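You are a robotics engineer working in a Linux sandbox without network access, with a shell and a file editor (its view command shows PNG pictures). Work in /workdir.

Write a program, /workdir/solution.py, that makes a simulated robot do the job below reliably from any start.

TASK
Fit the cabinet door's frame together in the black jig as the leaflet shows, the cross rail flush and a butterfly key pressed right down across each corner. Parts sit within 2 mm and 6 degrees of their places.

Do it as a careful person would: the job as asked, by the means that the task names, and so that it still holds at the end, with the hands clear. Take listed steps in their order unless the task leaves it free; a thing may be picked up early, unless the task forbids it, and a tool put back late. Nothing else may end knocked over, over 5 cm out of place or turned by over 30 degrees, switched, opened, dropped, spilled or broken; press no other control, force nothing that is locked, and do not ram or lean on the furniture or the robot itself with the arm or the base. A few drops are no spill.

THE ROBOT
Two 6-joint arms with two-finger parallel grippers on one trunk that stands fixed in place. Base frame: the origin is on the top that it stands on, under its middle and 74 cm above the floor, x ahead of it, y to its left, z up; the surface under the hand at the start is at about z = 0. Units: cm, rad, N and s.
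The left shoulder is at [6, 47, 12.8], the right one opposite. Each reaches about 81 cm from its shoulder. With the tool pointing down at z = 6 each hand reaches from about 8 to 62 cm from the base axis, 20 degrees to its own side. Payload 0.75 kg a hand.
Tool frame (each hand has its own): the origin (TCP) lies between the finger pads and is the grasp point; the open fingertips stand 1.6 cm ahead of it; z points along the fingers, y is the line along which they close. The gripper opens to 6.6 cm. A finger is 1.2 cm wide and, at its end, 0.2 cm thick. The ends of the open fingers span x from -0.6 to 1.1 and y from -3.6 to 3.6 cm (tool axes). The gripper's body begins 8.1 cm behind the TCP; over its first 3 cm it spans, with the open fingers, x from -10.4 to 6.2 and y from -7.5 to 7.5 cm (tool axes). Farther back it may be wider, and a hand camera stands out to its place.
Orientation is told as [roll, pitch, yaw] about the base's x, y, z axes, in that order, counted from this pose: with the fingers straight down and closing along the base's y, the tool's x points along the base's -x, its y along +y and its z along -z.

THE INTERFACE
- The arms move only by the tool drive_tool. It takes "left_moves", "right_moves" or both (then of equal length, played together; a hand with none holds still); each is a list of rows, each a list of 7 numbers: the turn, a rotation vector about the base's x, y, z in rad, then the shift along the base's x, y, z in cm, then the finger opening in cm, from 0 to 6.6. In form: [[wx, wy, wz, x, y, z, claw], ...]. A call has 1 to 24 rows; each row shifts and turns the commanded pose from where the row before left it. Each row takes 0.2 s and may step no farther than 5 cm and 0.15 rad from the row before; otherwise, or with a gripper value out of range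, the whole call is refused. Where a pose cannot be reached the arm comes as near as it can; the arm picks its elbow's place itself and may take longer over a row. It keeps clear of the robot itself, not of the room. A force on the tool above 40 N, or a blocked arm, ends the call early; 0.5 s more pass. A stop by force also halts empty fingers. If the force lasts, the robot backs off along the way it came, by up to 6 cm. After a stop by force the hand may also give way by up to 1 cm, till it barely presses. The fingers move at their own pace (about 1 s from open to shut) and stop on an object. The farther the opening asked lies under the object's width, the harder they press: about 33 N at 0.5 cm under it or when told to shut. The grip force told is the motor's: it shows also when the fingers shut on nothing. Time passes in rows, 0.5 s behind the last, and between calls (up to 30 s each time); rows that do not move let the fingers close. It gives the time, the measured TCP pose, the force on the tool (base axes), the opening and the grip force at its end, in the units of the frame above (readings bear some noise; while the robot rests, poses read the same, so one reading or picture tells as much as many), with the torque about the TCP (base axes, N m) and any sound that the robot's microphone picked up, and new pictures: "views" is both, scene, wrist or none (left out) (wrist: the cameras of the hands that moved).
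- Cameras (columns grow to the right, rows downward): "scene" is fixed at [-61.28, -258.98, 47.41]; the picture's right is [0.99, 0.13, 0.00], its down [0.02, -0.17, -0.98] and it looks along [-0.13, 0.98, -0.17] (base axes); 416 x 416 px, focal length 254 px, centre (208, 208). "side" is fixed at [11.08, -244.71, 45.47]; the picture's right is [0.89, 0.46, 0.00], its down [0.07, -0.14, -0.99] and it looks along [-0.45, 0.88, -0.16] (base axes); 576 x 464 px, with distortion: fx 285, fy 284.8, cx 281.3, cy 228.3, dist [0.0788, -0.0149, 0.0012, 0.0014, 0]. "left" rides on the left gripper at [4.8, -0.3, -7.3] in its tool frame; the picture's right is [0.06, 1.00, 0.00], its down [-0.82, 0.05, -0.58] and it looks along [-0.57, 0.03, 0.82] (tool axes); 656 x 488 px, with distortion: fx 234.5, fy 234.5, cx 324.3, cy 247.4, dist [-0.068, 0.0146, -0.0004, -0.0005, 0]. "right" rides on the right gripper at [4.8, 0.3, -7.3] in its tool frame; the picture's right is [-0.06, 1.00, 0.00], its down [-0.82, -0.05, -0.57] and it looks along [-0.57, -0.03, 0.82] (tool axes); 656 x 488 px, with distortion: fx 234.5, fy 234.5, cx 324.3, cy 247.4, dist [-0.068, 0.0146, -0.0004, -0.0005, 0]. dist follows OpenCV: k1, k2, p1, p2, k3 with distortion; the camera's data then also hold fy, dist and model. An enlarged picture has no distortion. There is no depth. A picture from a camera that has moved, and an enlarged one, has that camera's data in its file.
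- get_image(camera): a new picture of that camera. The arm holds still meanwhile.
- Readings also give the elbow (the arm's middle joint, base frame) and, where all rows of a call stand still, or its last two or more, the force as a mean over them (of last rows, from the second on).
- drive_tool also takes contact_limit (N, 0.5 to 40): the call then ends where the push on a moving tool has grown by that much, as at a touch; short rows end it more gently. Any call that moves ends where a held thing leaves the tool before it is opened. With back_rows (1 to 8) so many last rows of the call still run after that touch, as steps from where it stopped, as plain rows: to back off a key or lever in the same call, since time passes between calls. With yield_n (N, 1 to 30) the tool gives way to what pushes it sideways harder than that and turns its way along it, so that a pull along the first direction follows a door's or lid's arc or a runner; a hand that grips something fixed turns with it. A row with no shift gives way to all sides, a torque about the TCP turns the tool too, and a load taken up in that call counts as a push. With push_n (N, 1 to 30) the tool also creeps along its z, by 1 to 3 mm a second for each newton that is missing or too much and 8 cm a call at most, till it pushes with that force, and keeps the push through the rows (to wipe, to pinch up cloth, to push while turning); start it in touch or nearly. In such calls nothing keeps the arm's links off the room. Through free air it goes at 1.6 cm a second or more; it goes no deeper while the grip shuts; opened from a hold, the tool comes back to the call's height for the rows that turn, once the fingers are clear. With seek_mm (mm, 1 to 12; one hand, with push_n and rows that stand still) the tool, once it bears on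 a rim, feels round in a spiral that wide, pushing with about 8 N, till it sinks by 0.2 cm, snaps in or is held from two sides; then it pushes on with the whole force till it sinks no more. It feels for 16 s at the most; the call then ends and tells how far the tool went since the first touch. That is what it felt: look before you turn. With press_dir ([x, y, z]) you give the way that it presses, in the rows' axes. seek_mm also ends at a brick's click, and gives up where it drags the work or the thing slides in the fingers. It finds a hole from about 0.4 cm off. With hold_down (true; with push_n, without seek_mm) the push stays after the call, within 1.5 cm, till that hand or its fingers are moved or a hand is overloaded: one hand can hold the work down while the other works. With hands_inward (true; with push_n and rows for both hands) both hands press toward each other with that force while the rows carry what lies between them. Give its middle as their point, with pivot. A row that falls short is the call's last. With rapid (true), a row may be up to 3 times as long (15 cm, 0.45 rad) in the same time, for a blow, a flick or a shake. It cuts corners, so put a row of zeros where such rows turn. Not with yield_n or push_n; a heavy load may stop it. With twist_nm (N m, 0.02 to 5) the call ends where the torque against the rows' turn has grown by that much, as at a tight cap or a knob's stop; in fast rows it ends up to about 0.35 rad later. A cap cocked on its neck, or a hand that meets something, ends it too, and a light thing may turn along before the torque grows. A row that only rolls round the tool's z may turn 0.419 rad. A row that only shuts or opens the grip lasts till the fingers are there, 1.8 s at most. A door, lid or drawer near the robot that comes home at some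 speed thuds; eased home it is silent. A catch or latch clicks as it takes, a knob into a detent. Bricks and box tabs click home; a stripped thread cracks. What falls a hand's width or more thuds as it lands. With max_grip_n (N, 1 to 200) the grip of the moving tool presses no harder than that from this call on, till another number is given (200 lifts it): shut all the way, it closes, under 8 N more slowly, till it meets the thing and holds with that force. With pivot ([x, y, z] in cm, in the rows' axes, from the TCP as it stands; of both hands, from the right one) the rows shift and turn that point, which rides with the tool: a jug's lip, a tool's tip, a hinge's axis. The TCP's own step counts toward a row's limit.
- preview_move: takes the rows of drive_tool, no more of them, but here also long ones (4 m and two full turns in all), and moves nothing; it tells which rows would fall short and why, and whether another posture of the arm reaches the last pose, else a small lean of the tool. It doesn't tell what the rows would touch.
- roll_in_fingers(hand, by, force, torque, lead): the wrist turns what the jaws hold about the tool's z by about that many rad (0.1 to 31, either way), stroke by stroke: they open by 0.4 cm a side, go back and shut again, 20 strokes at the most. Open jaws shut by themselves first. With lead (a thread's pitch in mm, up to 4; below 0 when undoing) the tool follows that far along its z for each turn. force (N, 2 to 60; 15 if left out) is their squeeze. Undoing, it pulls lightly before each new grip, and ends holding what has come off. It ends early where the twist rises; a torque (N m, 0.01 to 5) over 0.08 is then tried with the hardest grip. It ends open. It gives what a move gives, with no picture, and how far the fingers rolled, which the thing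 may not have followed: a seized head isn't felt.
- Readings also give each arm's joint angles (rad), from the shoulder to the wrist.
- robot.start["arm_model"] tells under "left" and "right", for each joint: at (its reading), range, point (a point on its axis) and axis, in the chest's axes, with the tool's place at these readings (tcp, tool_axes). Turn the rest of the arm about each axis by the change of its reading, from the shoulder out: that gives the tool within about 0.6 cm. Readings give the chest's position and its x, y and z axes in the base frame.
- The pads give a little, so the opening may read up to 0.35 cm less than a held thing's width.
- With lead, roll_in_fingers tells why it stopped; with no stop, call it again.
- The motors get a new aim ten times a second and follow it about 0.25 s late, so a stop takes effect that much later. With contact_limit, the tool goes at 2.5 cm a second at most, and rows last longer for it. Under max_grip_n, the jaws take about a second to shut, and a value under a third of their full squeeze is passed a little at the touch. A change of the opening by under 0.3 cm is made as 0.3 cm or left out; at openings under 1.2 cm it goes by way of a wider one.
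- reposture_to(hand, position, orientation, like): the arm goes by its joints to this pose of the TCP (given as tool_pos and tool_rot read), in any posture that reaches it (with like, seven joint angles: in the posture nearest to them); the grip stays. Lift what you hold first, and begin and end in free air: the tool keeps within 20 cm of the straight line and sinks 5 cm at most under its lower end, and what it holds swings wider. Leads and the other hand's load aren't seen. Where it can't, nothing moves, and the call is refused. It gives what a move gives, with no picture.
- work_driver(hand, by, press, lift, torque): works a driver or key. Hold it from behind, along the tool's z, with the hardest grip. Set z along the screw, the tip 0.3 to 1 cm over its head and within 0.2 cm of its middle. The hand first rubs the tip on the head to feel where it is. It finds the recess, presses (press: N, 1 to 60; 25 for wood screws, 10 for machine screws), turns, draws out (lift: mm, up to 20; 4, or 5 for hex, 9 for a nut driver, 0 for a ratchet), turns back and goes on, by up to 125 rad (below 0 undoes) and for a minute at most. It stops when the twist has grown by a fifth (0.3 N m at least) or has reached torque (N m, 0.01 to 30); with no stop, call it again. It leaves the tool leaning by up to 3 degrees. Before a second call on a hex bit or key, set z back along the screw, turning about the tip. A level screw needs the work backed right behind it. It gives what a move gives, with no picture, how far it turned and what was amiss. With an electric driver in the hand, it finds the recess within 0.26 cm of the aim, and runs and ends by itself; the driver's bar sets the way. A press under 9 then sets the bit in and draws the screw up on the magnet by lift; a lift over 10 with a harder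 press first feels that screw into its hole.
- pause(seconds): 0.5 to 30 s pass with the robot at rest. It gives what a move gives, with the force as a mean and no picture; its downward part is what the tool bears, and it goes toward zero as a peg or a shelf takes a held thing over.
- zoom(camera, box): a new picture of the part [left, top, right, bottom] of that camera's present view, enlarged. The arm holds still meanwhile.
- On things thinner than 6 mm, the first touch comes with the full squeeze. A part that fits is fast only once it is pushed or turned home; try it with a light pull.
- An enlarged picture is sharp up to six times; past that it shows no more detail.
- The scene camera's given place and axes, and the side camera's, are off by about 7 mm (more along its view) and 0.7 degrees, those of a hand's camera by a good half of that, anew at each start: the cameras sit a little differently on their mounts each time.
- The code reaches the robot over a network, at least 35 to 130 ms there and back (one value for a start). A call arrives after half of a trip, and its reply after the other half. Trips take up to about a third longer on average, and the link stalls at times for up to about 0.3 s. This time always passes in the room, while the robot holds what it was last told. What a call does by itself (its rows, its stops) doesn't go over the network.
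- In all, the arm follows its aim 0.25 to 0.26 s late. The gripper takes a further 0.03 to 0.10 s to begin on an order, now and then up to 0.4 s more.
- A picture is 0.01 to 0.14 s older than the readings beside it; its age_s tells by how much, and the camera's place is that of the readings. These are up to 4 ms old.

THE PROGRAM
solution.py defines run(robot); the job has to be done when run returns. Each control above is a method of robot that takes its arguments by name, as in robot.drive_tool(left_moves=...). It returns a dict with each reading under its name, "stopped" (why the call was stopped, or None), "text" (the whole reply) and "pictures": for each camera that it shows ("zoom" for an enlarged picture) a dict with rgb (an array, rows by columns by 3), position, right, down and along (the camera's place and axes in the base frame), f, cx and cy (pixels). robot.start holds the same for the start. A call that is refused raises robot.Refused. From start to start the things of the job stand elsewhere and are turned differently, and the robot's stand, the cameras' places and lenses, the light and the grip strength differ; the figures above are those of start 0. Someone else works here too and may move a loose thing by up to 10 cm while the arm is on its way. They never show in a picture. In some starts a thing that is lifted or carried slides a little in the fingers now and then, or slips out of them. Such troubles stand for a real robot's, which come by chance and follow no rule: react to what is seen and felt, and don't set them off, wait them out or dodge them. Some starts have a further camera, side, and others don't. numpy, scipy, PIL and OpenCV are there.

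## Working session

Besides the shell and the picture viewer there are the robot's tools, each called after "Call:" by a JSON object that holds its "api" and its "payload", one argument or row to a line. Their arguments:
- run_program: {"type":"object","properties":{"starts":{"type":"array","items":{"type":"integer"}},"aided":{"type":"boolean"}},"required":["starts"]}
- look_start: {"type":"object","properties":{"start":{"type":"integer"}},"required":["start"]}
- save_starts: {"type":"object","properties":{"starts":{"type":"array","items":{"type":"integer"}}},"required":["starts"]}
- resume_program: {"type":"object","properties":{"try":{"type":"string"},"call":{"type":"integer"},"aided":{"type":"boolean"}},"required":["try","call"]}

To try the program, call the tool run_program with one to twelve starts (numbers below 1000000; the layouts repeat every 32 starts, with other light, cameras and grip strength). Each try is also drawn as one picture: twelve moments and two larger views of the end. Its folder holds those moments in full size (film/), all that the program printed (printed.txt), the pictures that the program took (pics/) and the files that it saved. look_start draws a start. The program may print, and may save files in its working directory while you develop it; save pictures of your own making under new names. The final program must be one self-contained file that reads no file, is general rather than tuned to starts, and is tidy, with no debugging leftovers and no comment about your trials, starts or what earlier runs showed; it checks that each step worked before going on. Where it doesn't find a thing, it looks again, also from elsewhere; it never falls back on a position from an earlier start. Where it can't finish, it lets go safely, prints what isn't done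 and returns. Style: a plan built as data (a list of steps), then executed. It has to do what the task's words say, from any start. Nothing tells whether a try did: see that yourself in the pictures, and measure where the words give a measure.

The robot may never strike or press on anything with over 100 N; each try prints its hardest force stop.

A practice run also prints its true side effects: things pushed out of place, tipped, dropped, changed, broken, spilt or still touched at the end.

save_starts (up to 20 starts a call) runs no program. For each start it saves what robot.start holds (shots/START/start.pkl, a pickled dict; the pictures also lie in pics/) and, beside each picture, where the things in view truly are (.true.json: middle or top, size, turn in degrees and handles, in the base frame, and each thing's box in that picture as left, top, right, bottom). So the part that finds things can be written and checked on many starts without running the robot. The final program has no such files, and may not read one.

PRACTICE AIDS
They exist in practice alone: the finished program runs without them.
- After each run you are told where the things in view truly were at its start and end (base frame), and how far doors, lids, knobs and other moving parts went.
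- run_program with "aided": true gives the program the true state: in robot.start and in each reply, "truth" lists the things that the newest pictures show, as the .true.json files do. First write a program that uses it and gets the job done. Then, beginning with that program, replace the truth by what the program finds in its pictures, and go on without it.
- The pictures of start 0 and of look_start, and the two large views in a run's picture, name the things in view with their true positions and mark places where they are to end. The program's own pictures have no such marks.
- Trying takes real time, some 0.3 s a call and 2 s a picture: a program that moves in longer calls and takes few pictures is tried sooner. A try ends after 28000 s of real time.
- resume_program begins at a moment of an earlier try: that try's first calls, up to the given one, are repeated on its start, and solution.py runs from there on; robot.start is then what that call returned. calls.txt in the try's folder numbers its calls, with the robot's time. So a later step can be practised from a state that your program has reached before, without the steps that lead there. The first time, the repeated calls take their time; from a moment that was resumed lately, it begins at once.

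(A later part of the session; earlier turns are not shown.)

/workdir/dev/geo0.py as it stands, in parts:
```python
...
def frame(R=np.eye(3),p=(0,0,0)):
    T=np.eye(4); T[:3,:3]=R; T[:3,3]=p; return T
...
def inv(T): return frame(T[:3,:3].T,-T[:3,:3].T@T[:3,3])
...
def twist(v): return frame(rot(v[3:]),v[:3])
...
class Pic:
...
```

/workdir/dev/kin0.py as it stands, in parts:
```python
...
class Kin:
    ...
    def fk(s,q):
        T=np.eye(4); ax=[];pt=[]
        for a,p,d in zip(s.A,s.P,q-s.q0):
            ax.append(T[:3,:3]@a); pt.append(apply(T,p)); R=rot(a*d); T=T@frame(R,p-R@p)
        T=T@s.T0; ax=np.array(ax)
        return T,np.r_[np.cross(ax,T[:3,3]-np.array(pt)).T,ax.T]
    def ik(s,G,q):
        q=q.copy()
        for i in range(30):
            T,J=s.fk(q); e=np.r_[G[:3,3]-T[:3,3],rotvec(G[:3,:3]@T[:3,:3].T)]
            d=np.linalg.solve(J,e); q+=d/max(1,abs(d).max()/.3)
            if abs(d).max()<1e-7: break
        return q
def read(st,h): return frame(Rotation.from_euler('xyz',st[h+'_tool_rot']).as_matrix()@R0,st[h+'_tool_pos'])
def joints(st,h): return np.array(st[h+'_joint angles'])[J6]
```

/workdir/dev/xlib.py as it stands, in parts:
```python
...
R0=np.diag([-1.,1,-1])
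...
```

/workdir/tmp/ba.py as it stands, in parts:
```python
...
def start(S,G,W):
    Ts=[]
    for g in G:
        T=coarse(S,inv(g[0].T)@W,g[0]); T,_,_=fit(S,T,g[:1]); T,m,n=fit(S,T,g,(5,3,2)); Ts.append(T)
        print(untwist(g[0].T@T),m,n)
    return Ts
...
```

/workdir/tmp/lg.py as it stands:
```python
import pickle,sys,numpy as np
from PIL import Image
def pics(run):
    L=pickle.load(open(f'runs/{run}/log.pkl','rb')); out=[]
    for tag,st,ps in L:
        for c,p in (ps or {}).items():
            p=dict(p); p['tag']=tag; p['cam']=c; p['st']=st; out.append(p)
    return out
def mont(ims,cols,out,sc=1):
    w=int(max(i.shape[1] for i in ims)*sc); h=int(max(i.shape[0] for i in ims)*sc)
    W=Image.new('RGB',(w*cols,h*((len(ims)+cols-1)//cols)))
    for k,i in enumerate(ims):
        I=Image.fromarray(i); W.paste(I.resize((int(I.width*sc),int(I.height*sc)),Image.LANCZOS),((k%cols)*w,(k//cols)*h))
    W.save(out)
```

```bash
cd /workdir; head -40 runs/008_start0/printed.txt
```

```text
pause     [   0.6    0.1   -0.4   -1.9   -0.7    1.3] mm [   0.2    0.2    0.1] F [  -5.1   -8.5    0.1] [  -0.6    1.3    0.8] 5.9
pause     [   0.5    0.4   -1.3   -1.3   -1.0    1.0] mm [   0.3    0.5    0.2] F [  -4.1   -7.2    0.6] [  -0.8    1.5    0.8] 7.4
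pause     [   0.4    1.0   -3.0   -1.3    0.1    0.7] mm [   0.5    0.7    0.4] F [  -3.8   -6.5    0.0] [  -0.7    1.2    0.4] 9.0
pause     [   0.6    0.9   -2.7   -2.0   -2.8    1.3] mm [   0.8    1.1    0.4] F [  -1.9   -4.8    1.6] [  -0.2    1.0    0.9] 10.5
zero      [   0.7    1.2   -3.1   -2.0   -2.6    1.4] mm [   0.8    1.2    0.4] F [  -2.1   -4.3    0.3] [  -0.7    1.0    1.3] 11.5
zero      [   0.9    1.0   -2.8   -2.0   -2.7    1.6] mm [   0.7    1.2    0.4] F [  -2.4   -3.5    1.1] [  -0.3    1.1    1.2] 12.4
zero      [   0.7    1.2   -3.1   -2.0   -2.6    1.4] mm [   0.8    1.2    0.4] F [  -1.7   -3.4    1.1] [  -0.3    0.5    0.8] 13.4
zero      [   0.8    1.5   -3.6   -2.0   -2.5    1.5] mm [   0.8    1.3    0.4] F [  -1.0   -3.5    0.6] [  -0.2    0.4    0.6] 14.4
dither    [   1.8   16.8  -16.8   -6.2   -4.0    7.4] mm [   2.9    4.1   -2.9] F [   3.3    7.2    0.8] [  -0.7    1.1   -0.5] 17.5
pause     [   1.6   16.4  -15.8   -6.3   -4.6    7.2] mm [   2.9    3.9   -3.0] F [   3.5    6.8    0.0] [  -0.3    0.9   -0.4] 19.1
pause     [   1.7   16.1  -14.9   -6.3   -5.2    7.4] mm [   2.8    3.8   -3.1] F [   3.7    5.9    0.8] [  -0.9    0.8   -0.4] 20.6
pause     [   1.4   15.5  -14.0   -6.3   -5.6    7.2] mm [   2.8    3.6   -3.1] F [   3.4    5.5    0.4] [  -0.9    0.9   -0.2] 22.2
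zero      [   0.9   14.7  -13.3   -6.3   -5.5    6.6] mm [   2.9    3.3   -2.9] F [   2.8    5.0    0.4] [  -0.2    0.9   -0.1] 23.1
zero      [   1.1   14.5  -13.0   -6.3   -5.6    6.8] mm [   2.8    3.3   -2.9] F [   2.8    4.8   -0.1] [  -0.8    1.2    0.1] 24.1
zero      [   1.0   14.2  -12.6   -6.3   -5.7    6.7] mm [   2.8    3.2   -2.9] F [   3.0    4.0    0.1] [  -0.5    1.3   -0.2] 25.0
zero      [   0.9   14.0  -12.1   -6.3   -5.9    6.6] mm [   2.8    3.1   -2.9] F [   2.4    4.3   -0.7] [  -0.2    1.2   -0.2] 26.0
dither    [  -0.9   16.6  -12.6   -5.9   -6.9    4.9] mm [   3.5    2.8   -4.0] F [   0.0    0.8   -1.2] [   1.5    0.2    0.4] 29.2
dither    [   2.4   19.9  -13.1   -6.4   -6.9   10.6] mm [   2.3    3.6   -5.4] F [   0.7    2.6   -0.3] [  -1.0    0.5   -1.0] 32.3
dither    [   0.5   21.5  -18.8   -8.7   -7.1    6.3] mm [   4.3    4.3   -4.5] F [   2.8    4.2   -0.2] [   1.1    0.0    0.8] 35.5
dither    [   4.2   22.0  -17.8  -11.1   -4.8   11.2] mm [   2.8    4.4   -5.0] F [   5.5    8.5    0.3] [  -1.1    1.0    0.5] 38.7
dither2   [  -1.4   16.3  -15.0   -2.7   -1.1    6.9] mm [   3.0    2.6   -3.3] F [   1.7    3.1    0.9] [  -0.8    1.1   -0.3] 45.4
dither2   [   2.5   17.0  -10.9   -5.8   -1.2   10.4] mm [   1.3    2.3   -4.7] F [  -1.5   -2.1   -1.1] [  -0.6    0.9   -0.4] 52.2
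dither2   [   0.6   18.3  -15.1   -7.4   -5.7    6.9] mm [   3.4    3.4   -4.1] F [   1.1    3.6   -1.6] [   0.4    0.5    0.1] 59.0
step+3    [   0.9   17.2  -13.8   -3.4   -2.1    7.6] mm [   2.1    3.0   -4.0] F [   1.6    2.6    0.2] [  -0.5   -0.8    0.2] 59.7
step+3    [   2.1   16.5  -11.7   -1.8   -0.1    8.1] mm [   0.9    2.6   -4.3] F [   1.2    0.4    0.6] [   0.7   -0.1    1.5] 60.5
step+3    [   6.5   17.5  -12.6   -2.0    8.1   12.6] mm [  -1.5    2.5   -4.6] F [  -0.9   -3.2    1.5] [   0.6   -0.1    1.1] 61.2
step+3    [   8.2   17.0  -11.3    2.6   10.2   14.5] mm [  -3.3    2.7   -4.8] F [   0.7    0.7    3.1] [   0.6   -1.0    1.4] 62.0
step+3    [  12.5   18.5   -5.1    4.5   12.9   14.4] mm [  -6.6    1.8   -7.3] F [  -0.2   -0.5    2.2] [   0.4   -0.9    1.3] 62.7
step+3    [  13.8   20.8   -3.5    8.3   15.3   22.4] mm [  -8.3    1.5   -8.9] F [   1.5    1.1    3.8] [  -1.4   -0.2    1.6] 63.5
step+3    [  18.8   22.2    3.7   12.3   16.1   24.2] mm [ -12.2    1.0  -11.6] F [  -0.4   -1.0    2.0] [   0.9   -0.3    1.3] 64.3
step+3    [  20.0   25.0    7.3   14.7   16.0   26.7] mm [ -13.7    0.4  -13.9] F [   1.6    2.0    2.1] [  -0.1   -0.4    0.7] 65.0
step+3    [  24.9   28.2    8.9   15.8   23.4   27.2] mm [ -16.9   -0.2  -15.8] F [   1.7    2.1    2.6] [  -0.1   -0.1    1.5] 65.8
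step+3    [  28.0   30.3    9.7   18.7   24.9   36.1] mm [ -18.9    0.2  -17.0] F [   1.9    0.0    3.0] [   0.0   -0.8    1.6] 66.5
step+3    [  29.8   37.9   10.2   25.5   34.2   35.1] mm [ -22.0   -1.0  -20.6] F [  -0.2   -2.6    2.1] [   0.4   -1.1    0.5] 67.3
step+3    [  32.9   37.5   15.8   30.2   31.5   36.4] mm [ -24.6   -0.9  -22.0] F [   0.4   -0.1    1.7] [   0.5   -1.1    0.9] 68.0
step+3    [  36.7   41.6   15.1   30.2   38.5   38.0] mm [ -26.8   -1.3  -23.6] F [   0.7   -0.2    2.3] [   0.3   -0.6    1.9] 68.8
step+3    [  38.4   45.0   18.1   32.2   42.5   45.9] mm [ -28.8   -2.5  -25.9] F [   0.6   -2.1    1.5] [   0.8   -1.1    1.4] 69.6
step-3    [  40.1   45.2   21.9   33.7   38.3   47.2] mm [ -29.9   -2.3  -27.0] F [   2.2    4.4    1.8] [  -1.0    0.0   -0.2] 70.3
step-3    [  40.3   45.9   21.1   32.7   37.9   47.8] mm [ -29.7   -2.1  -27.1] F [  -1.5   -1.4   -0.5] [   0.7    0.5   -0.2] 71.1
step-3    [  39.0   45.8   21.0   28.3   30.0   43.7] mm [ -27.7   -1.4  -27.1] F [   0.4    2.1   -0.3] [  -1.0    0.7   -1.3] 71.8
```

```bash
cd /workdir; cat > tmp/fr2.py <<'E'
import sys; sys.path[:0]=['tmp','dev']
from lg import *; from kin0 import *
from scipy.optimize import least_squares
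np.set_printoptions(precision=2,suppress=True,linewidth=170)
L=pickle.load(open('runs/004_start0/log.pkl','rb'))
s0=pickle.load(open('shots/0/start.pkl','rb')); h='right'; K=Kin(s0,h)
steps=[[0,0,0]]*3
for sz,n in((.1,8),(1,2)):
  for ax in range(3):
    for sg in(1,-1):
        for i in range(n):
            d=[0,0,0]; d[ax]=sz*sg; steps.append(d)
C=frame(R0,[33,-12,10]); D=[]
for (tag,st,_),d in zip(L[1:],[[0,0,0]]+steps):
    C[:3,3]+=d; q=joints(st,h); T=read(st,h); qr=K.ik(T,q); qc=K.ik(C,q)
    D.append((qc-qr,K.fk(q)[1],np.array(st[h+'_contact_force']),np.array(st[h+'_torque'])))
lag=np.array([d[0] for d in D])*1000; F=np.array([d[2] for d in D]); M=np.array([d[3] for d in D])
A=np.c_[lag,np.ones(len(lag))]
for nm,Y in(('F',F),('M*10',M*10)):
    c=np.linalg.lstsq(A,Y,rcond=None)[0]; print(nm,'\n',c.T,'res',(Y-A@c).std(0),'of',Y.std(0))
J=D[0][1]; Jv=J[:3]/100; print('pinv',np.linalg.pinv(Jv.T)); print('inv',np.linalg.inv(np.r_[Jv,J[3:]].T))
E
python3 tmp/fr2.py
cat > tmp/fg.py <<'E'
import sys; sys.path[:0]=['tmp','dev']
from lg import *; from kin0 import *
np.set_printoptions(precision=2,suppress=True)
P=[p for p in pics('006_start0') if p['tag']=='fing']
X=twist(np.array([4.872,0.281,-7.303,-0.47,-0.497,1.573]))@twist(np.array([-0.007,0.112,-0.841,0.,-0.006,-0.003]))
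def back(p,uv,y):
    g=Pic(p,.5); r=cv2.undistortPoints(np.array([[uv]],float),np.array([[g.f,0,g.c[0]],[0,g.f,g.c[1]],[0,0,1]]),g.k)[0,0]
    d=X[:3,:3]@np.r_[r,1]; return X[:3,3]+d*(y-X[1,3])/d[1]
for uv in[(110,211),(125,269),(56,488)]: print(back(P[17],uv,-3.3))
for uv in[(551,186),(543,244),(645,488)]: print(back(P[17],uv,3.3))
for uv in[(252,208),(256,227),(199,410),(188,422),(110,272),(83,315),(92,350)]: print(uv,back(P[16],uv,-3.3))
for uv in[(401,200),(398,219),(470,408),(555,257),(577,295),(572,335),(503,458)]: print(uv,back(P[16],uv,3.3))
E
python3 tmp/fg.py
```

```text
F 
 [[-0.16 -0.22  0.34  0.2   0.26  0.21  2.15]
 [-0.39 -0.29  0.44  0.1   0.34  0.17  2.66]
 [ 0.01  0.17  0.26  0.19  0.09 -0.01  1.23]] res [1.71 2.07 0.7 ] of [4.45 5.89 1.68]
M*10 
 [[ 0.03 -0.02 -0.06 -0.1  -0.01 -0.02 -0.33]
 [-0.14  0.02  0.04  0.18 -0.03  0.1  -0.12]
 [-0.11 -0.   -0.02  0.19 -0.06  0.28 -0.02]] res [0.6  0.57 0.27] of [0.74 0.67 1.04]
pinv [[-1.53  0.82 -1.27 -0.67 -1.31 -0.  ]
 [ 1.18  1.06 -1.64  0.51 -1.7  -0.  ]
 [ 0.   -2.09 -0.32 -0.    0.77  0.  ]]
inv [[-1.81  1.93 -2.96 -0.03  1.03 -1.81]
 [ 1.4   2.51 -3.85  0.02  1.35  1.38]
 [ 0.   -1.05 -1.9   0.    2.95 -0.01]
 [-0.28 -0.5   0.76  0.63 -1.05 -0.48]
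 [-0.36  0.39 -0.59  0.83  0.81 -0.62]
 [ 0.01 -0.    0.   -0.02 -0.   -0.99]]
[ 0.81 -3.3   1.66]
[-0.21 -3.3   1.66]
[-0.86 -3.3  -2.37]
[0.89 3.3  1.55]
[-0.07  3.3   1.56]
[-0.53  3.3  -2.98]
(252, 208) [ 0.82 -3.3   1.62]
(256, 227) [-0.12 -3.3   1.51]
(199, 410) [-1.24 -3.3  -5.8 ]
(188, 422) [-0.95 -3.3  -6.16]
(110, 272) [ 3.07 -3.3  -5.37]
(83, 315) [ 2.87 -3.3  -6.07]
(92, 350) [ 2.37 -3.3  -6.31]
(401, 200) [1.01 3.3  1.25]
(398, 219) [0.05 3.3  1.31]
(470, 408) [-0.91  3.3  -5.98]
(555, 257) [ 3.25  3.3  -5.67]
(577, 295) [ 3.03  3.3  -6.16]
(572, 335) [ 2.56  3.3  -6.41]
(503, 458) [-0.47  3.3  -6.99]
```

```bash
cd /workdir; ls; ls dev tmp runs; wc -l dev/* tmp/*.py; cat dev/geo0.py
```

```text
dev
pics
runs
shots
solution.py
start0
tmp
dev:
build0.sh
geo0.py
kin0.py
xlib.py

runs:
003_start0
004_start0
005_start0
006_start0
007_start0
008_start0

tmp:
a.png
b.png
ba.py
ba2.py
cal.pkl
cal.py
cal2.py
e.py
fg.py
fr.py
fr2.py
lg.py
m0.png
m1.png
m2.png
m3.png
mont.py
rect.py
sum.py
    1 dev/build0.sh
  119 dev/geo0.py
   23 dev/kin0.py
   54 dev/xlib.py
   79 tmp/ba.py
   23 tmp/ba2.py
   25 tmp/cal.py
   22 tmp/cal2.py
   24 tmp/e.py
   12 tmp/fg.py
   17 tmp/fr.py
   21 tmp/fr2.py
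   14 tmp/lg.py
   11 tmp/mont.py
   12 tmp/rect.py
   20 tmp/sum.py
  477 total
import numpy as np, cv2
from scipy.spatial.transform import Rotation
UP=np.array([0,0,1.])
def unit(v): return v/np.maximum(np.linalg.norm(v,axis=-1,keepdims=True),1e-12)
def rot(w): return Rotation.from_rotvec(w).as_matrix()
def rotvec(R): return Rotation.from_matrix(R).as_rotvec()
def frame(R=np.eye(3),p=(0,0,0)):
    T=np.eye(4); T[:3,:3]=R; T[:3,3]=p; return T
def flat(x,y,yaw,z=0.): return frame(rot([0,0,yaw]),(x,y,z))
def inv(T): return frame(T[:3,:3].T,-T[:3,:3].T@T[:3,3])
def apply(T,P): return np.asarray(P)@T[:3,:3].T+T[:3,3]
def twist(v): return frame(rot(v[3:]),v[:3])
def untwist(T): return np.r_[T[:3,3],rotvec(T[:3,:3])]
class Solid:
    def __init__(s,r):
        s.r=r; s.prisms=[]; s.E=[]
    def add(s,poly,z0,z1,top=True,bottom=True,posts=True):
        poly=np.array(poly,float)
        nxt=np.roll(poly,-1,0)
        if np.sum(poly[:,0]*nxt[:,1]-poly[:,1]*nxt[:,0])<0: poly=poly[::-1]; nxt=np.roll(poly,-1,0)
        s.prisms.append((poly,z0,z1))
        d=unit(nxt-poly); n=np.c_[d[:,1],-d[:,0],0*d[:,0]]
        for i,(a,b) in enumerate(zip(poly,nxt)):
            if top: s.E.append(([*a,z1],[*b,z1],n[i],UP))
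            if bottom: s.E.append(([*a,z0],[*b,z0],n[i],-UP))
            if posts and d[i-1,0]*d[i,1]-d[i-1,1]*d[i,0]>0.3: s.E.append(([*a,z0],[*a,z1],n[i-1],n[i]))
        return s
    def done(s):
        s.A,s.B,s.N1,s.N2=(np.array([e[k] for e in s.E],float) for k in range(4)); return s
    def blocks(s,P,C):
        hit=np.zeros(len(P),bool); D=C-P
        dz=np.where(abs(D[:,2])<1e-9,1e-9,D[:,2])
        for poly,z0,z1 in s.prisms:
            ta,tb=(z0-P[:,2])/dz,(z1-P[:,2])/dz
            t0,t1=np.maximum(np.minimum(ta,tb),0),np.minimum(np.maximum(ta,tb),1)
            k=np.flatnonzero(t1>t0)
            a,e=poly,np.roll(poly,-1,0)-poly
            w=a[None]-P[k,None,:2]; d=D[k,None,:2]
            den=d[...,0]*e[:,1]-d[...,1]*e[:,0]; den=np.where(abs(den)<1e-12,1e-12,den)
            t=(w[...,0]*e[:,1]-w[...,1]*e[:,0])/den; u=(w[...,0]*d[...,1]-w[...,1]*d[...,0])/den
            on=(u>=0)&(u<1)&(t>t0[k,None])
            hit[k]|=(on&(t<t1[k,None])).any(1)|(on.sum(1)%2==1)
        return hit
    def points(s,e,t,C):
        A,B,n1,n2=s.A[e],s.B[e],s.N1[e],s.N2[e]
        P=A+(B-A)*t[:,None]; v=unit(C-P); d=unit(B-A)
        f1,f2=(n1*v).sum(1)>0,(n2*v).sum(1)>0
        mid=unit(n1+n2); m=unit(np.cross(d,v)); m*=np.sign((m*mid).sum(1))[:,None]
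        m=np.where((f1&f2)[:,None],mid,m)
        P=P-s.r*(n1+n2)/(1+(n1*n2).sum(1))[:,None]+s.r*m
        return P,d,f1|f2,mid
class Pic:
    def __init__(s,p,off=0.):
        s.rgb=p['rgb']; s.f=p['f']; s.c=np.array([p['cx'],p['cy']])-off; s.k=np.array(p.get('dist',np.zeros(5)))
        s.T=frame(Rotation.from_matrix(np.c_[p['right'],p['down'],p['along']]).as_matrix(),p['position'])
        s.img=cv2.GaussianBlur(s.rgb.astype(np.float32)/100,(0,0),.7)
    def px(s,P):
        x=P[...,:2]/np.maximum(P[...,2:],1e-3); r2=(x*x).sum(-1,keepdims=True); k1,k2,p1,p2,k3=s.k
        xy=x[...,:1]*x[...,1:]
        return s.f*(x*(1+r2*(k1+r2*(k2+r2*k3)))+2*xy*np.array([p1,p2])+(r2+2*x*x)*np.array([p2,p1]))+s.c
    def at(s,uv):
        return cv2.remap(s.img,uv[...,0].astype(np.float32),uv[...,1].astype(np.float32),cv2.INTER_LINEAR,borderMode=cv2.BORDER_REPLICATE)
def samples(S,T,pic,step=5):
    C=inv(T)[:3,3]
    a,b=pic.px(apply(T,S.A)),pic.px(apply(T,S.B)); L=np.minimum(np.linalg.norm(a-b,axis=1),3000)
    n=np.floor(L/step).astype(int); e=np.repeat(np.arange(len(n)),n)
    t=(np.arange(len(e))-np.repeat(np.cumsum(n)-n,n)+1)/(n[e]+1)
    P,d,face,mid=S.points(e,t,C)
    Pc=apply(T,P); uv=pic.px(Pc); h,w=pic.rgb.shape[:2]
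    ok=face&(Pc[:,2]>1)&(uv[:,0]>4)&(uv[:,0]<w-5)&(uv[:,1]>4)&(uv[:,1]<h-5)
    ok[ok]=~S.blocks(P[ok]+mid[ok]*(.03+S.r),C)
    tg=unit(pic.px(apply(T,P+.01*d))-uv)
    return e[ok],t[ok],P[ok],uv[ok],np.c_[-tg[ok,1],tg[ok,0]]
def search(pic,uv,n,R):
    s=np.arange(-R-1,R+1.01,.5); tg=np.c_[n[:,1],-n[:,0]]
    prof=sum(pic.at(uv[:,None]+n[:,None]*s[:,None]+o*tg[:,None]) for o in (-1.5,0,1.5))/3
    g=np.linalg.norm(prof[:,2:]-prof[:,:-2],axis=2)/(.2+prof.mean((1,2)))[:,None]; s=s[1:-1]
    pk=(g[:,1:-1]>=g[:,:-2])&(g[:,1:-1]>=g[:,2:])
    k=np.argmax(pk*np.minimum(g[:,1:-1],.2+.2*g[:,1:-1])*np.exp(-(s[1:-1]/R)**2),1)+1; i=np.arange(len(k))
    a,b,c=g[i,k-1],g[i,k],g[i,k+1]
    off=s[k]+.25*np.clip((a-c)/np.minimum(a-2*b+c,-1e-6),-1,1)
    return off,b*pk.any(1)
def draw(pic,S,T,sc=1):
    im=cv2.resize(pic.rgb,None,fx=sc,fy=sc,interpolation=cv2.INTER_CUBIC).copy()
    for u in samples(S,T,pic,5)[3]: cv2.circle(im,tuple(np.round(((u+.5)*sc-.5)*16).astype(int)),12,(0,255,0),-1,cv2.LINE_AA,4)
    return im
def fit(S,T,pics,Rs=(10,6,4,3,2),sig=None):
    for R in Rs:
        M=[]
        for p in pics:
            e,t,P,uv,n=samples(S,T,p)
            if not len(e): continue
            Rp=max(2,R*(p.f/234)**.7)
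            off,g=search(p,uv,n,Rp); k=g>.025
            M.append((p,P[k],uv[k]+n[k]*off[k,None],n[k],Rp))
        res=lambda T:np.concatenate([((p.px(apply(T,P))-q)*n).sum(1)/Rp for p,P,q,n,Rp in M])
        for it in range(4):
            r=res(T); J=np.stack([(res(T@twist(np.eye(6)[i]*1e-4))-r)/1e-4 for i in range(6)],1)
            w=1/(1+(r/.25)**2)**2
            T=T@twist(-np.linalg.solve(J.T@(J*w[:,None])+np.diag([.01,.01,.01,5,5,5]),J.T@(w*r)))
    return T,np.median(abs(r)),len(r)
def coarse(S,T,p,rng=40):
    """slide the projected outline over the picture"""
    g=cv2.GaussianBlur(p.img,(0,0),1.2); gx,gy=cv2.Sobel(g,-1,1,0),cv2.Sobel(g,-1,0,1)
    best=(-1,)
    c=T[:3,3]
    for a in np.radians(np.arange(-8,9,2)):
      for sc in (.95,1,1.05):
        T1=T@flat(0,0,a); T1[:3,3]*=sc
        e,t,P,uv,n=samples(S,T1,p,4)
        if len(e)<10: continue
        o=np.stack(np.meshgrid(np.arange(-rng,rng+1,2),np.arange(-rng,rng+1,2)),-1).reshape(-1,2)
        q=(uv[:,None]+o[None]).astype(np.float32)
        G=cv2.remap(gx,q[...,0],q[...,1],1)*n[:,None,:1]+cv2.remap(gy,q[...,0],q[...,1],1)*n[:,None,1:]
        s=np.minimum(np.linalg.norm(G,axis=2),.8).mean(0); k=s.argmax()
        if s[k]>best[0]: best=(s[k],T1,P,uv+o[k],uv)
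    _,T1,P,q,uv=best
    r0=unit(np.r_[(uv.mean(0)-p.c)/p.f,1]); r1=unit(np.r_[(q.mean(0)-p.c)/p.f,1])
    return frame(rot(np.cross(r0,r1)))@T1
```

```bash
cd /workdir; cat dev/kin0.py dev/xlib.py dev/build0.sh; cat tmp/lg.py tmp/cal.py tmp/cal2.py
```

```text
from geo0 import *
R0=np.diag([-1.,1,-1])
J6=[0,1,3,4,5,6]
class Kin:
    def __init__(s,start,h):
        m=start['arm_model'][h]; s.h=h; ch=np.array(start['chest position'])
        s.q0=np.array(m['at'])[J6]; s.P=np.array(m['point'])[J6]+ch; s.A=unit(np.array(m['axis'])[J6]); s.lim=np.array(m['range'])[J6]
        s.T0=frame(Rotation.from_matrix(np.array(m['tool_axes']).T).as_matrix(),np.array(m['tcp'])+ch)
    def fk(s,q):
        T=np.eye(4); ax=[];pt=[]
        for a,p,d in zip(s.A,s.P,q-s.q0):
            ax.append(T[:3,:3]@a); pt.append(apply(T,p)); R=rot(a*d); T=T@frame(R,p-R@p)
        T=T@s.T0; ax=np.array(ax)
        return T,np.r_[np.cross(ax,T[:3,3]-np.array(pt)).T,ax.T]
    def ik(s,G,q):
        q=q.copy()
        for i in range(30):
            T,J=s.fk(q); e=np.r_[G[:3,3]-T[:3,3],rotvec(G[:3,:3]@T[:3,:3].T)]
            d=np.linalg.solve(J,e); q+=d/max(1,abs(d).max()/.3)
            if abs(d).max()<1e-7: break
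        return q
def read(st,h): return frame(Rotation.from_euler('xyz',st[h+'_tool_rot']).as_matrix()@R0,st[h+'_tool_pos'])
def joints(st,h): return np.array(st[h+'_joint angles'])[J6]
import numpy as np, pickle, time
from scipy.spatial.transform import Rotation as Rot
R0=np.diag([-1.,1,-1])
def rpy2R(r): return Rot.from_euler('xyz',r).as_matrix()@R0
class X:
    def __init__(s,robot):
        s.r=robot; s.last=dict(robot.start); s.log=[]; s.grip={'left':6.6,'right':6.6}
    def upd(s,r,tag=''):
        for k,v in r.items():
            if k!='pictures': s.last[k]=v
        s.log.append((tag,dict(s.last),r.get('pictures')))
        return r
    def pose(s,h): return np.array(s.last[h+'_tool_pos']),rpy2R(s.last[h+'_tool_rot'])
    def drive(s,h,rows,tag='',**kw):
        return s.upd(s.r.drive_tool(**{h+'_moves':[list(map(float,x)) for x in rows]},**kw),tag)
    def go(s,h,p,R,n=None,**kw):
        p0,Rr=s.pose(h); d=np.array(p)-p0; w=Rot.from_matrix(R@Rr.T).as_rotvec()
        n=n or int(max(np.linalg.norm(d)/3,np.linalg.norm(w)/.12,1))+1
        rows=[[*(w/n),*(d/n),s.grip[h]]]*n
        while rows:
            r=s.drive(h,rows[:24],'go',**kw); rows=rows[24:]
        print('go',h,np.round(p,2),'->',s.last[h+'_tool_pos'],s.last[h+'_tool_rot'],r['stopped'],s.last[h+'_contact_force'])
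        return r
    def img(s,h,tag=''): return s.upd(s.r.get_image(camera=h),tag)['pictures'][h]
    def zoom(s,h,box,tag=''): return s.upd(s.r.zoom(camera=h,box=[int(b) for b in box]),tag)['pictures']['zoom']
    def zoom_on(s,h,pic,P,half,tag=''):
        d=np.array(P)-pic['position']; z=d@pic['along']; u=pic['f']*(d@pic['right'])/z+pic['cx']; v=pic['f']*(d@pic['down'])/z+pic['cy']
        r=pic['f']*half/z
        return s.zoom(h,[max(0,u-r*1.33),max(0,v-r),min(656,u+r*1.33),min(488,v+r)],tag)
    def save(s): pickle.dump(s.log,open('log.pkl','wb'))
def down(yaw,lean=0.,roll=0.): return rot([0,0,yaw])@rot([0,lean,0])@rot([roll,0,0])@R0
def solve(K,G):
    d=G[:3,3]-K.P[0]; az=np.arctan2(d[1],d[0]); sg=K.A[0][2]
    yaw=np.arctan2(-G[0,1],G[1,1]); j=(az-yaw)*sg; j=(j+np.pi)%(2*np.pi)-np.pi
    q=K.ik(G,np.array([az*sg,.3,1.5,0,1.3,j]))
    ok=abs(K.fk(q)[0]-G).max()<1e-3 and (q>K.lim[:,0]+.05).all() and (q<K.lim[:,1]-.05).all() and q[2]>.55
    return q if ok else None
def rows_of(K,qs,grip):
    rows=[]
    for a,b in zip(qs,qs[1:]):
        n=1
        while True:
            T=[K.fk(a+(b-a)*t)[0] for t in np.linspace(0,1,n+1)]
            r=np.array([[*rotvec(B[:3,:3]@A[:3,:3].T),*(B[:3,3]-A[:3,3]),grip] for A,B in zip(T,T[1:])])
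            if np.linalg.norm(r[:,:3],axis=1).max()<.14 and np.linalg.norm(r[:,3:6],axis=1).max()<4: break
            n+=1
        rows+=list(r)
    return rows
def jgo(x,K,qs,tag='jgo',still=1):
    h=K.h; rows=rows_of(K,qs,x.grip[h])+[[0]*6+[x.grip[h]]]*still
    while rows:
        r=x.drive(h,rows[:24],tag); rows=rows[24:]
        if r['stopped']: print('STOP',r['stopped'])
def qnow(x,K): return K.ik(read(x.last,K.h),joints(x.last,K.h))
(cat dev/geo0.py; grep -v "^from geo0" dev/kin0.py; cat dev/xlib.py; cat $1) > solution.py
import pickle,sys,numpy as np
from PIL import Image
def pics(run):
    L=pickle.load(open(f'runs/{run}/log.pkl','rb')); out=[]
    for tag,st,ps in L:
        for c,p in (ps or {}).items():
            p=dict(p); p['tag']=tag; p['cam']=c; p['st']=st; out.append(p)
    return out
def mont(ims,cols,out,sc=1):
    w=int(max(i.shape[1] for i in ims)*sc); h=int(max(i.shape[0] for i in ims)*sc)
    W=Image.new('RGB',(w*cols,h*((len(ims)+cols-1)//cols)))
    for k,i in enumerate(ims):
        I=Image.fromarray(i); W.paste(I.resize((int(I.width*sc),int(I.height*sc)),Image.LANCZOS),((k%cols)*w,(k//cols)*h))
    W.save(out)
import sys; sys.path[:0]=['tmp','dev']
from ba import *; from kin0 import *
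S=jig({'r': 0.12, 'ax': 9.55, 'ay': 13.05, 'w': 1.78, 'lx': 4.24, 'ly': 4.24, 'h': 1.1, 'sx': 5.48, 'sy': 8.98, 's': 2.4, 'h2': 0.9})
PP=pics('006_start0'); out=[]; ims=[]
W={'left':flat(35.2,-3.8,.09,1.1)@twist(np.array([0,0,0,-.02,.08,0])),'right':flat(36.4,-6.1,.02,.5)@twist(np.array([0,0,0,-.048,.016,0]))}
def pol(T,p,Rs):
    for R in Rs:
        e,t,P,uv,n=samples(S,T,p,4); k=S.N2[e][:,2]>.9; e,P,uv,n=e[k],P[k],uv[k],n[k]
        n=n*np.sign(((p.px(apply(T,P+.01*S.N1[e]))-uv)*n).sum(1))[:,None]
        s=np.arange(-R-1,R+1.1); pr=p.at(uv[:,None]+n[:,None]*s[:,None]).mean(2); g=pr[:,:-2]-pr[:,2:]; s=s[1:-1]
        j=np.argmax(g*np.exp(-.7*(s/R)**2),1); k=g[np.arange(len(j)),j]>.25
        P,q,n=P[k],(uv+n*s[j,None])[k],n[k]
        res=lambda T:((p.px(apply(T,P))-q)*n).sum(1)/R
        for it in range(4):
            r=res(T); J=np.stack([(res(T@twist(np.eye(6)[i]*1e-4))-r)/1e-4 for i in range(6)],1); w=1/(1+(r/.4)**2)**2
            T=T@twist(-np.linalg.solve(J.T@(J*w[:,None])+np.diag([.01,.01,.01,15,15,15]),J.T@(w*r)))
    return T
for p in PP:
    if p['tag'] not in('cal','rep'): continue
    g=Pic(p,.5); h=p['cam']
    T=pol(inv(g.T)@W[h],g,(30,20,14,10,6,4)); T,m,n=fit(S,T,[g],(3,2,2))
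    out.append((h,p['tag'],T,g.T,p['st'],m)); ims.append(draw(g,S,T))
    if h=='left' and p['tag']=='cal':print(h,p['tag'],untwist(g.T@T),round(m,3),n,joints(p['st'],h))
print(np.array([o[-1] for o in out]))
pickle.dump(out,open('tmp/cal.pkl','wb'))
import sys; sys.path[:0]=['tmp','dev']
from ba import *; from kin0 import *
out=pickle.load(open('tmp/cal.pkl','rb')); s0=pickle.load(open('shots/0/start.pkl','rb'))
for h in('left','right'):
    K=Kin(s0,h); D=[o for o in out if o[0]==h and o[-1]<.14]; D=[o for o in D if o[1]=='cal']+[o for o in D if o[1]=='rep'][:1]
    Q=[K.ik(read(o[4],h),joints(o[4],h)) for o in D]
    print(h,len(D)); X=inv(read(D[0][4],h))@D[0][3]; print('X',untwist(X))
    def grav(q):
        T,J=K.fk(q); c=T[:3,:3]@np.array([0,0,-11.]); 
        return J.T@np.r_[[0,0,-1],np.cross(c,[0,0,-1])]/40, J.T@np.r_[[0,0,0],np.cross(T[:3,0],[0,0,-1])]
    GG=[grav(q) for q in Q]
    def model(v,i):
        g,gx=GG[i]
        return K.fk(Q[i]+v[:6]+v[15:21]*g+v[21:27]*gx+v[27:33]*Q[i])[0]@X@twist(v[6:12])
    def res(v,pri):
        W=flat(*v[12:15],.9+v[33])
        return np.r_[np.concatenate([untwist(inv(W)@model(v,i)@o[2])*[1,1,1,20,20,20] for i,o in enumerate(D)]),(v-v0)/pri*.05]
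    v0=np.zeros(34); v0[12:14]=35.5,-5
    for name,a,b,c in(('off',1e-6,1e-6,1e-6),('sag',.1,1e-6,1e-6),('sag2',.1,.03,1e-6),('gain',.1,.03,.03)):
        pri=np.r_[[.06]*6,[.4]*3,[.02]*3,9,9,1,[a]*6,[b]*6,[c]*6,.5]
        s=least_squares(res,v0,args=(pri,),x_scale=pri); r=s.fun[:6*len(D)].reshape(-1,6)
        print(name,'rms',r.std(0)/[1,1,1,20,20,20]); print('   off',s.x[:6],'X',s.x[6:12],'W',s.x[12:15],s.x[33]); print('   ',s.x[15:21],s.x[21:27],s.x[27:33])
```

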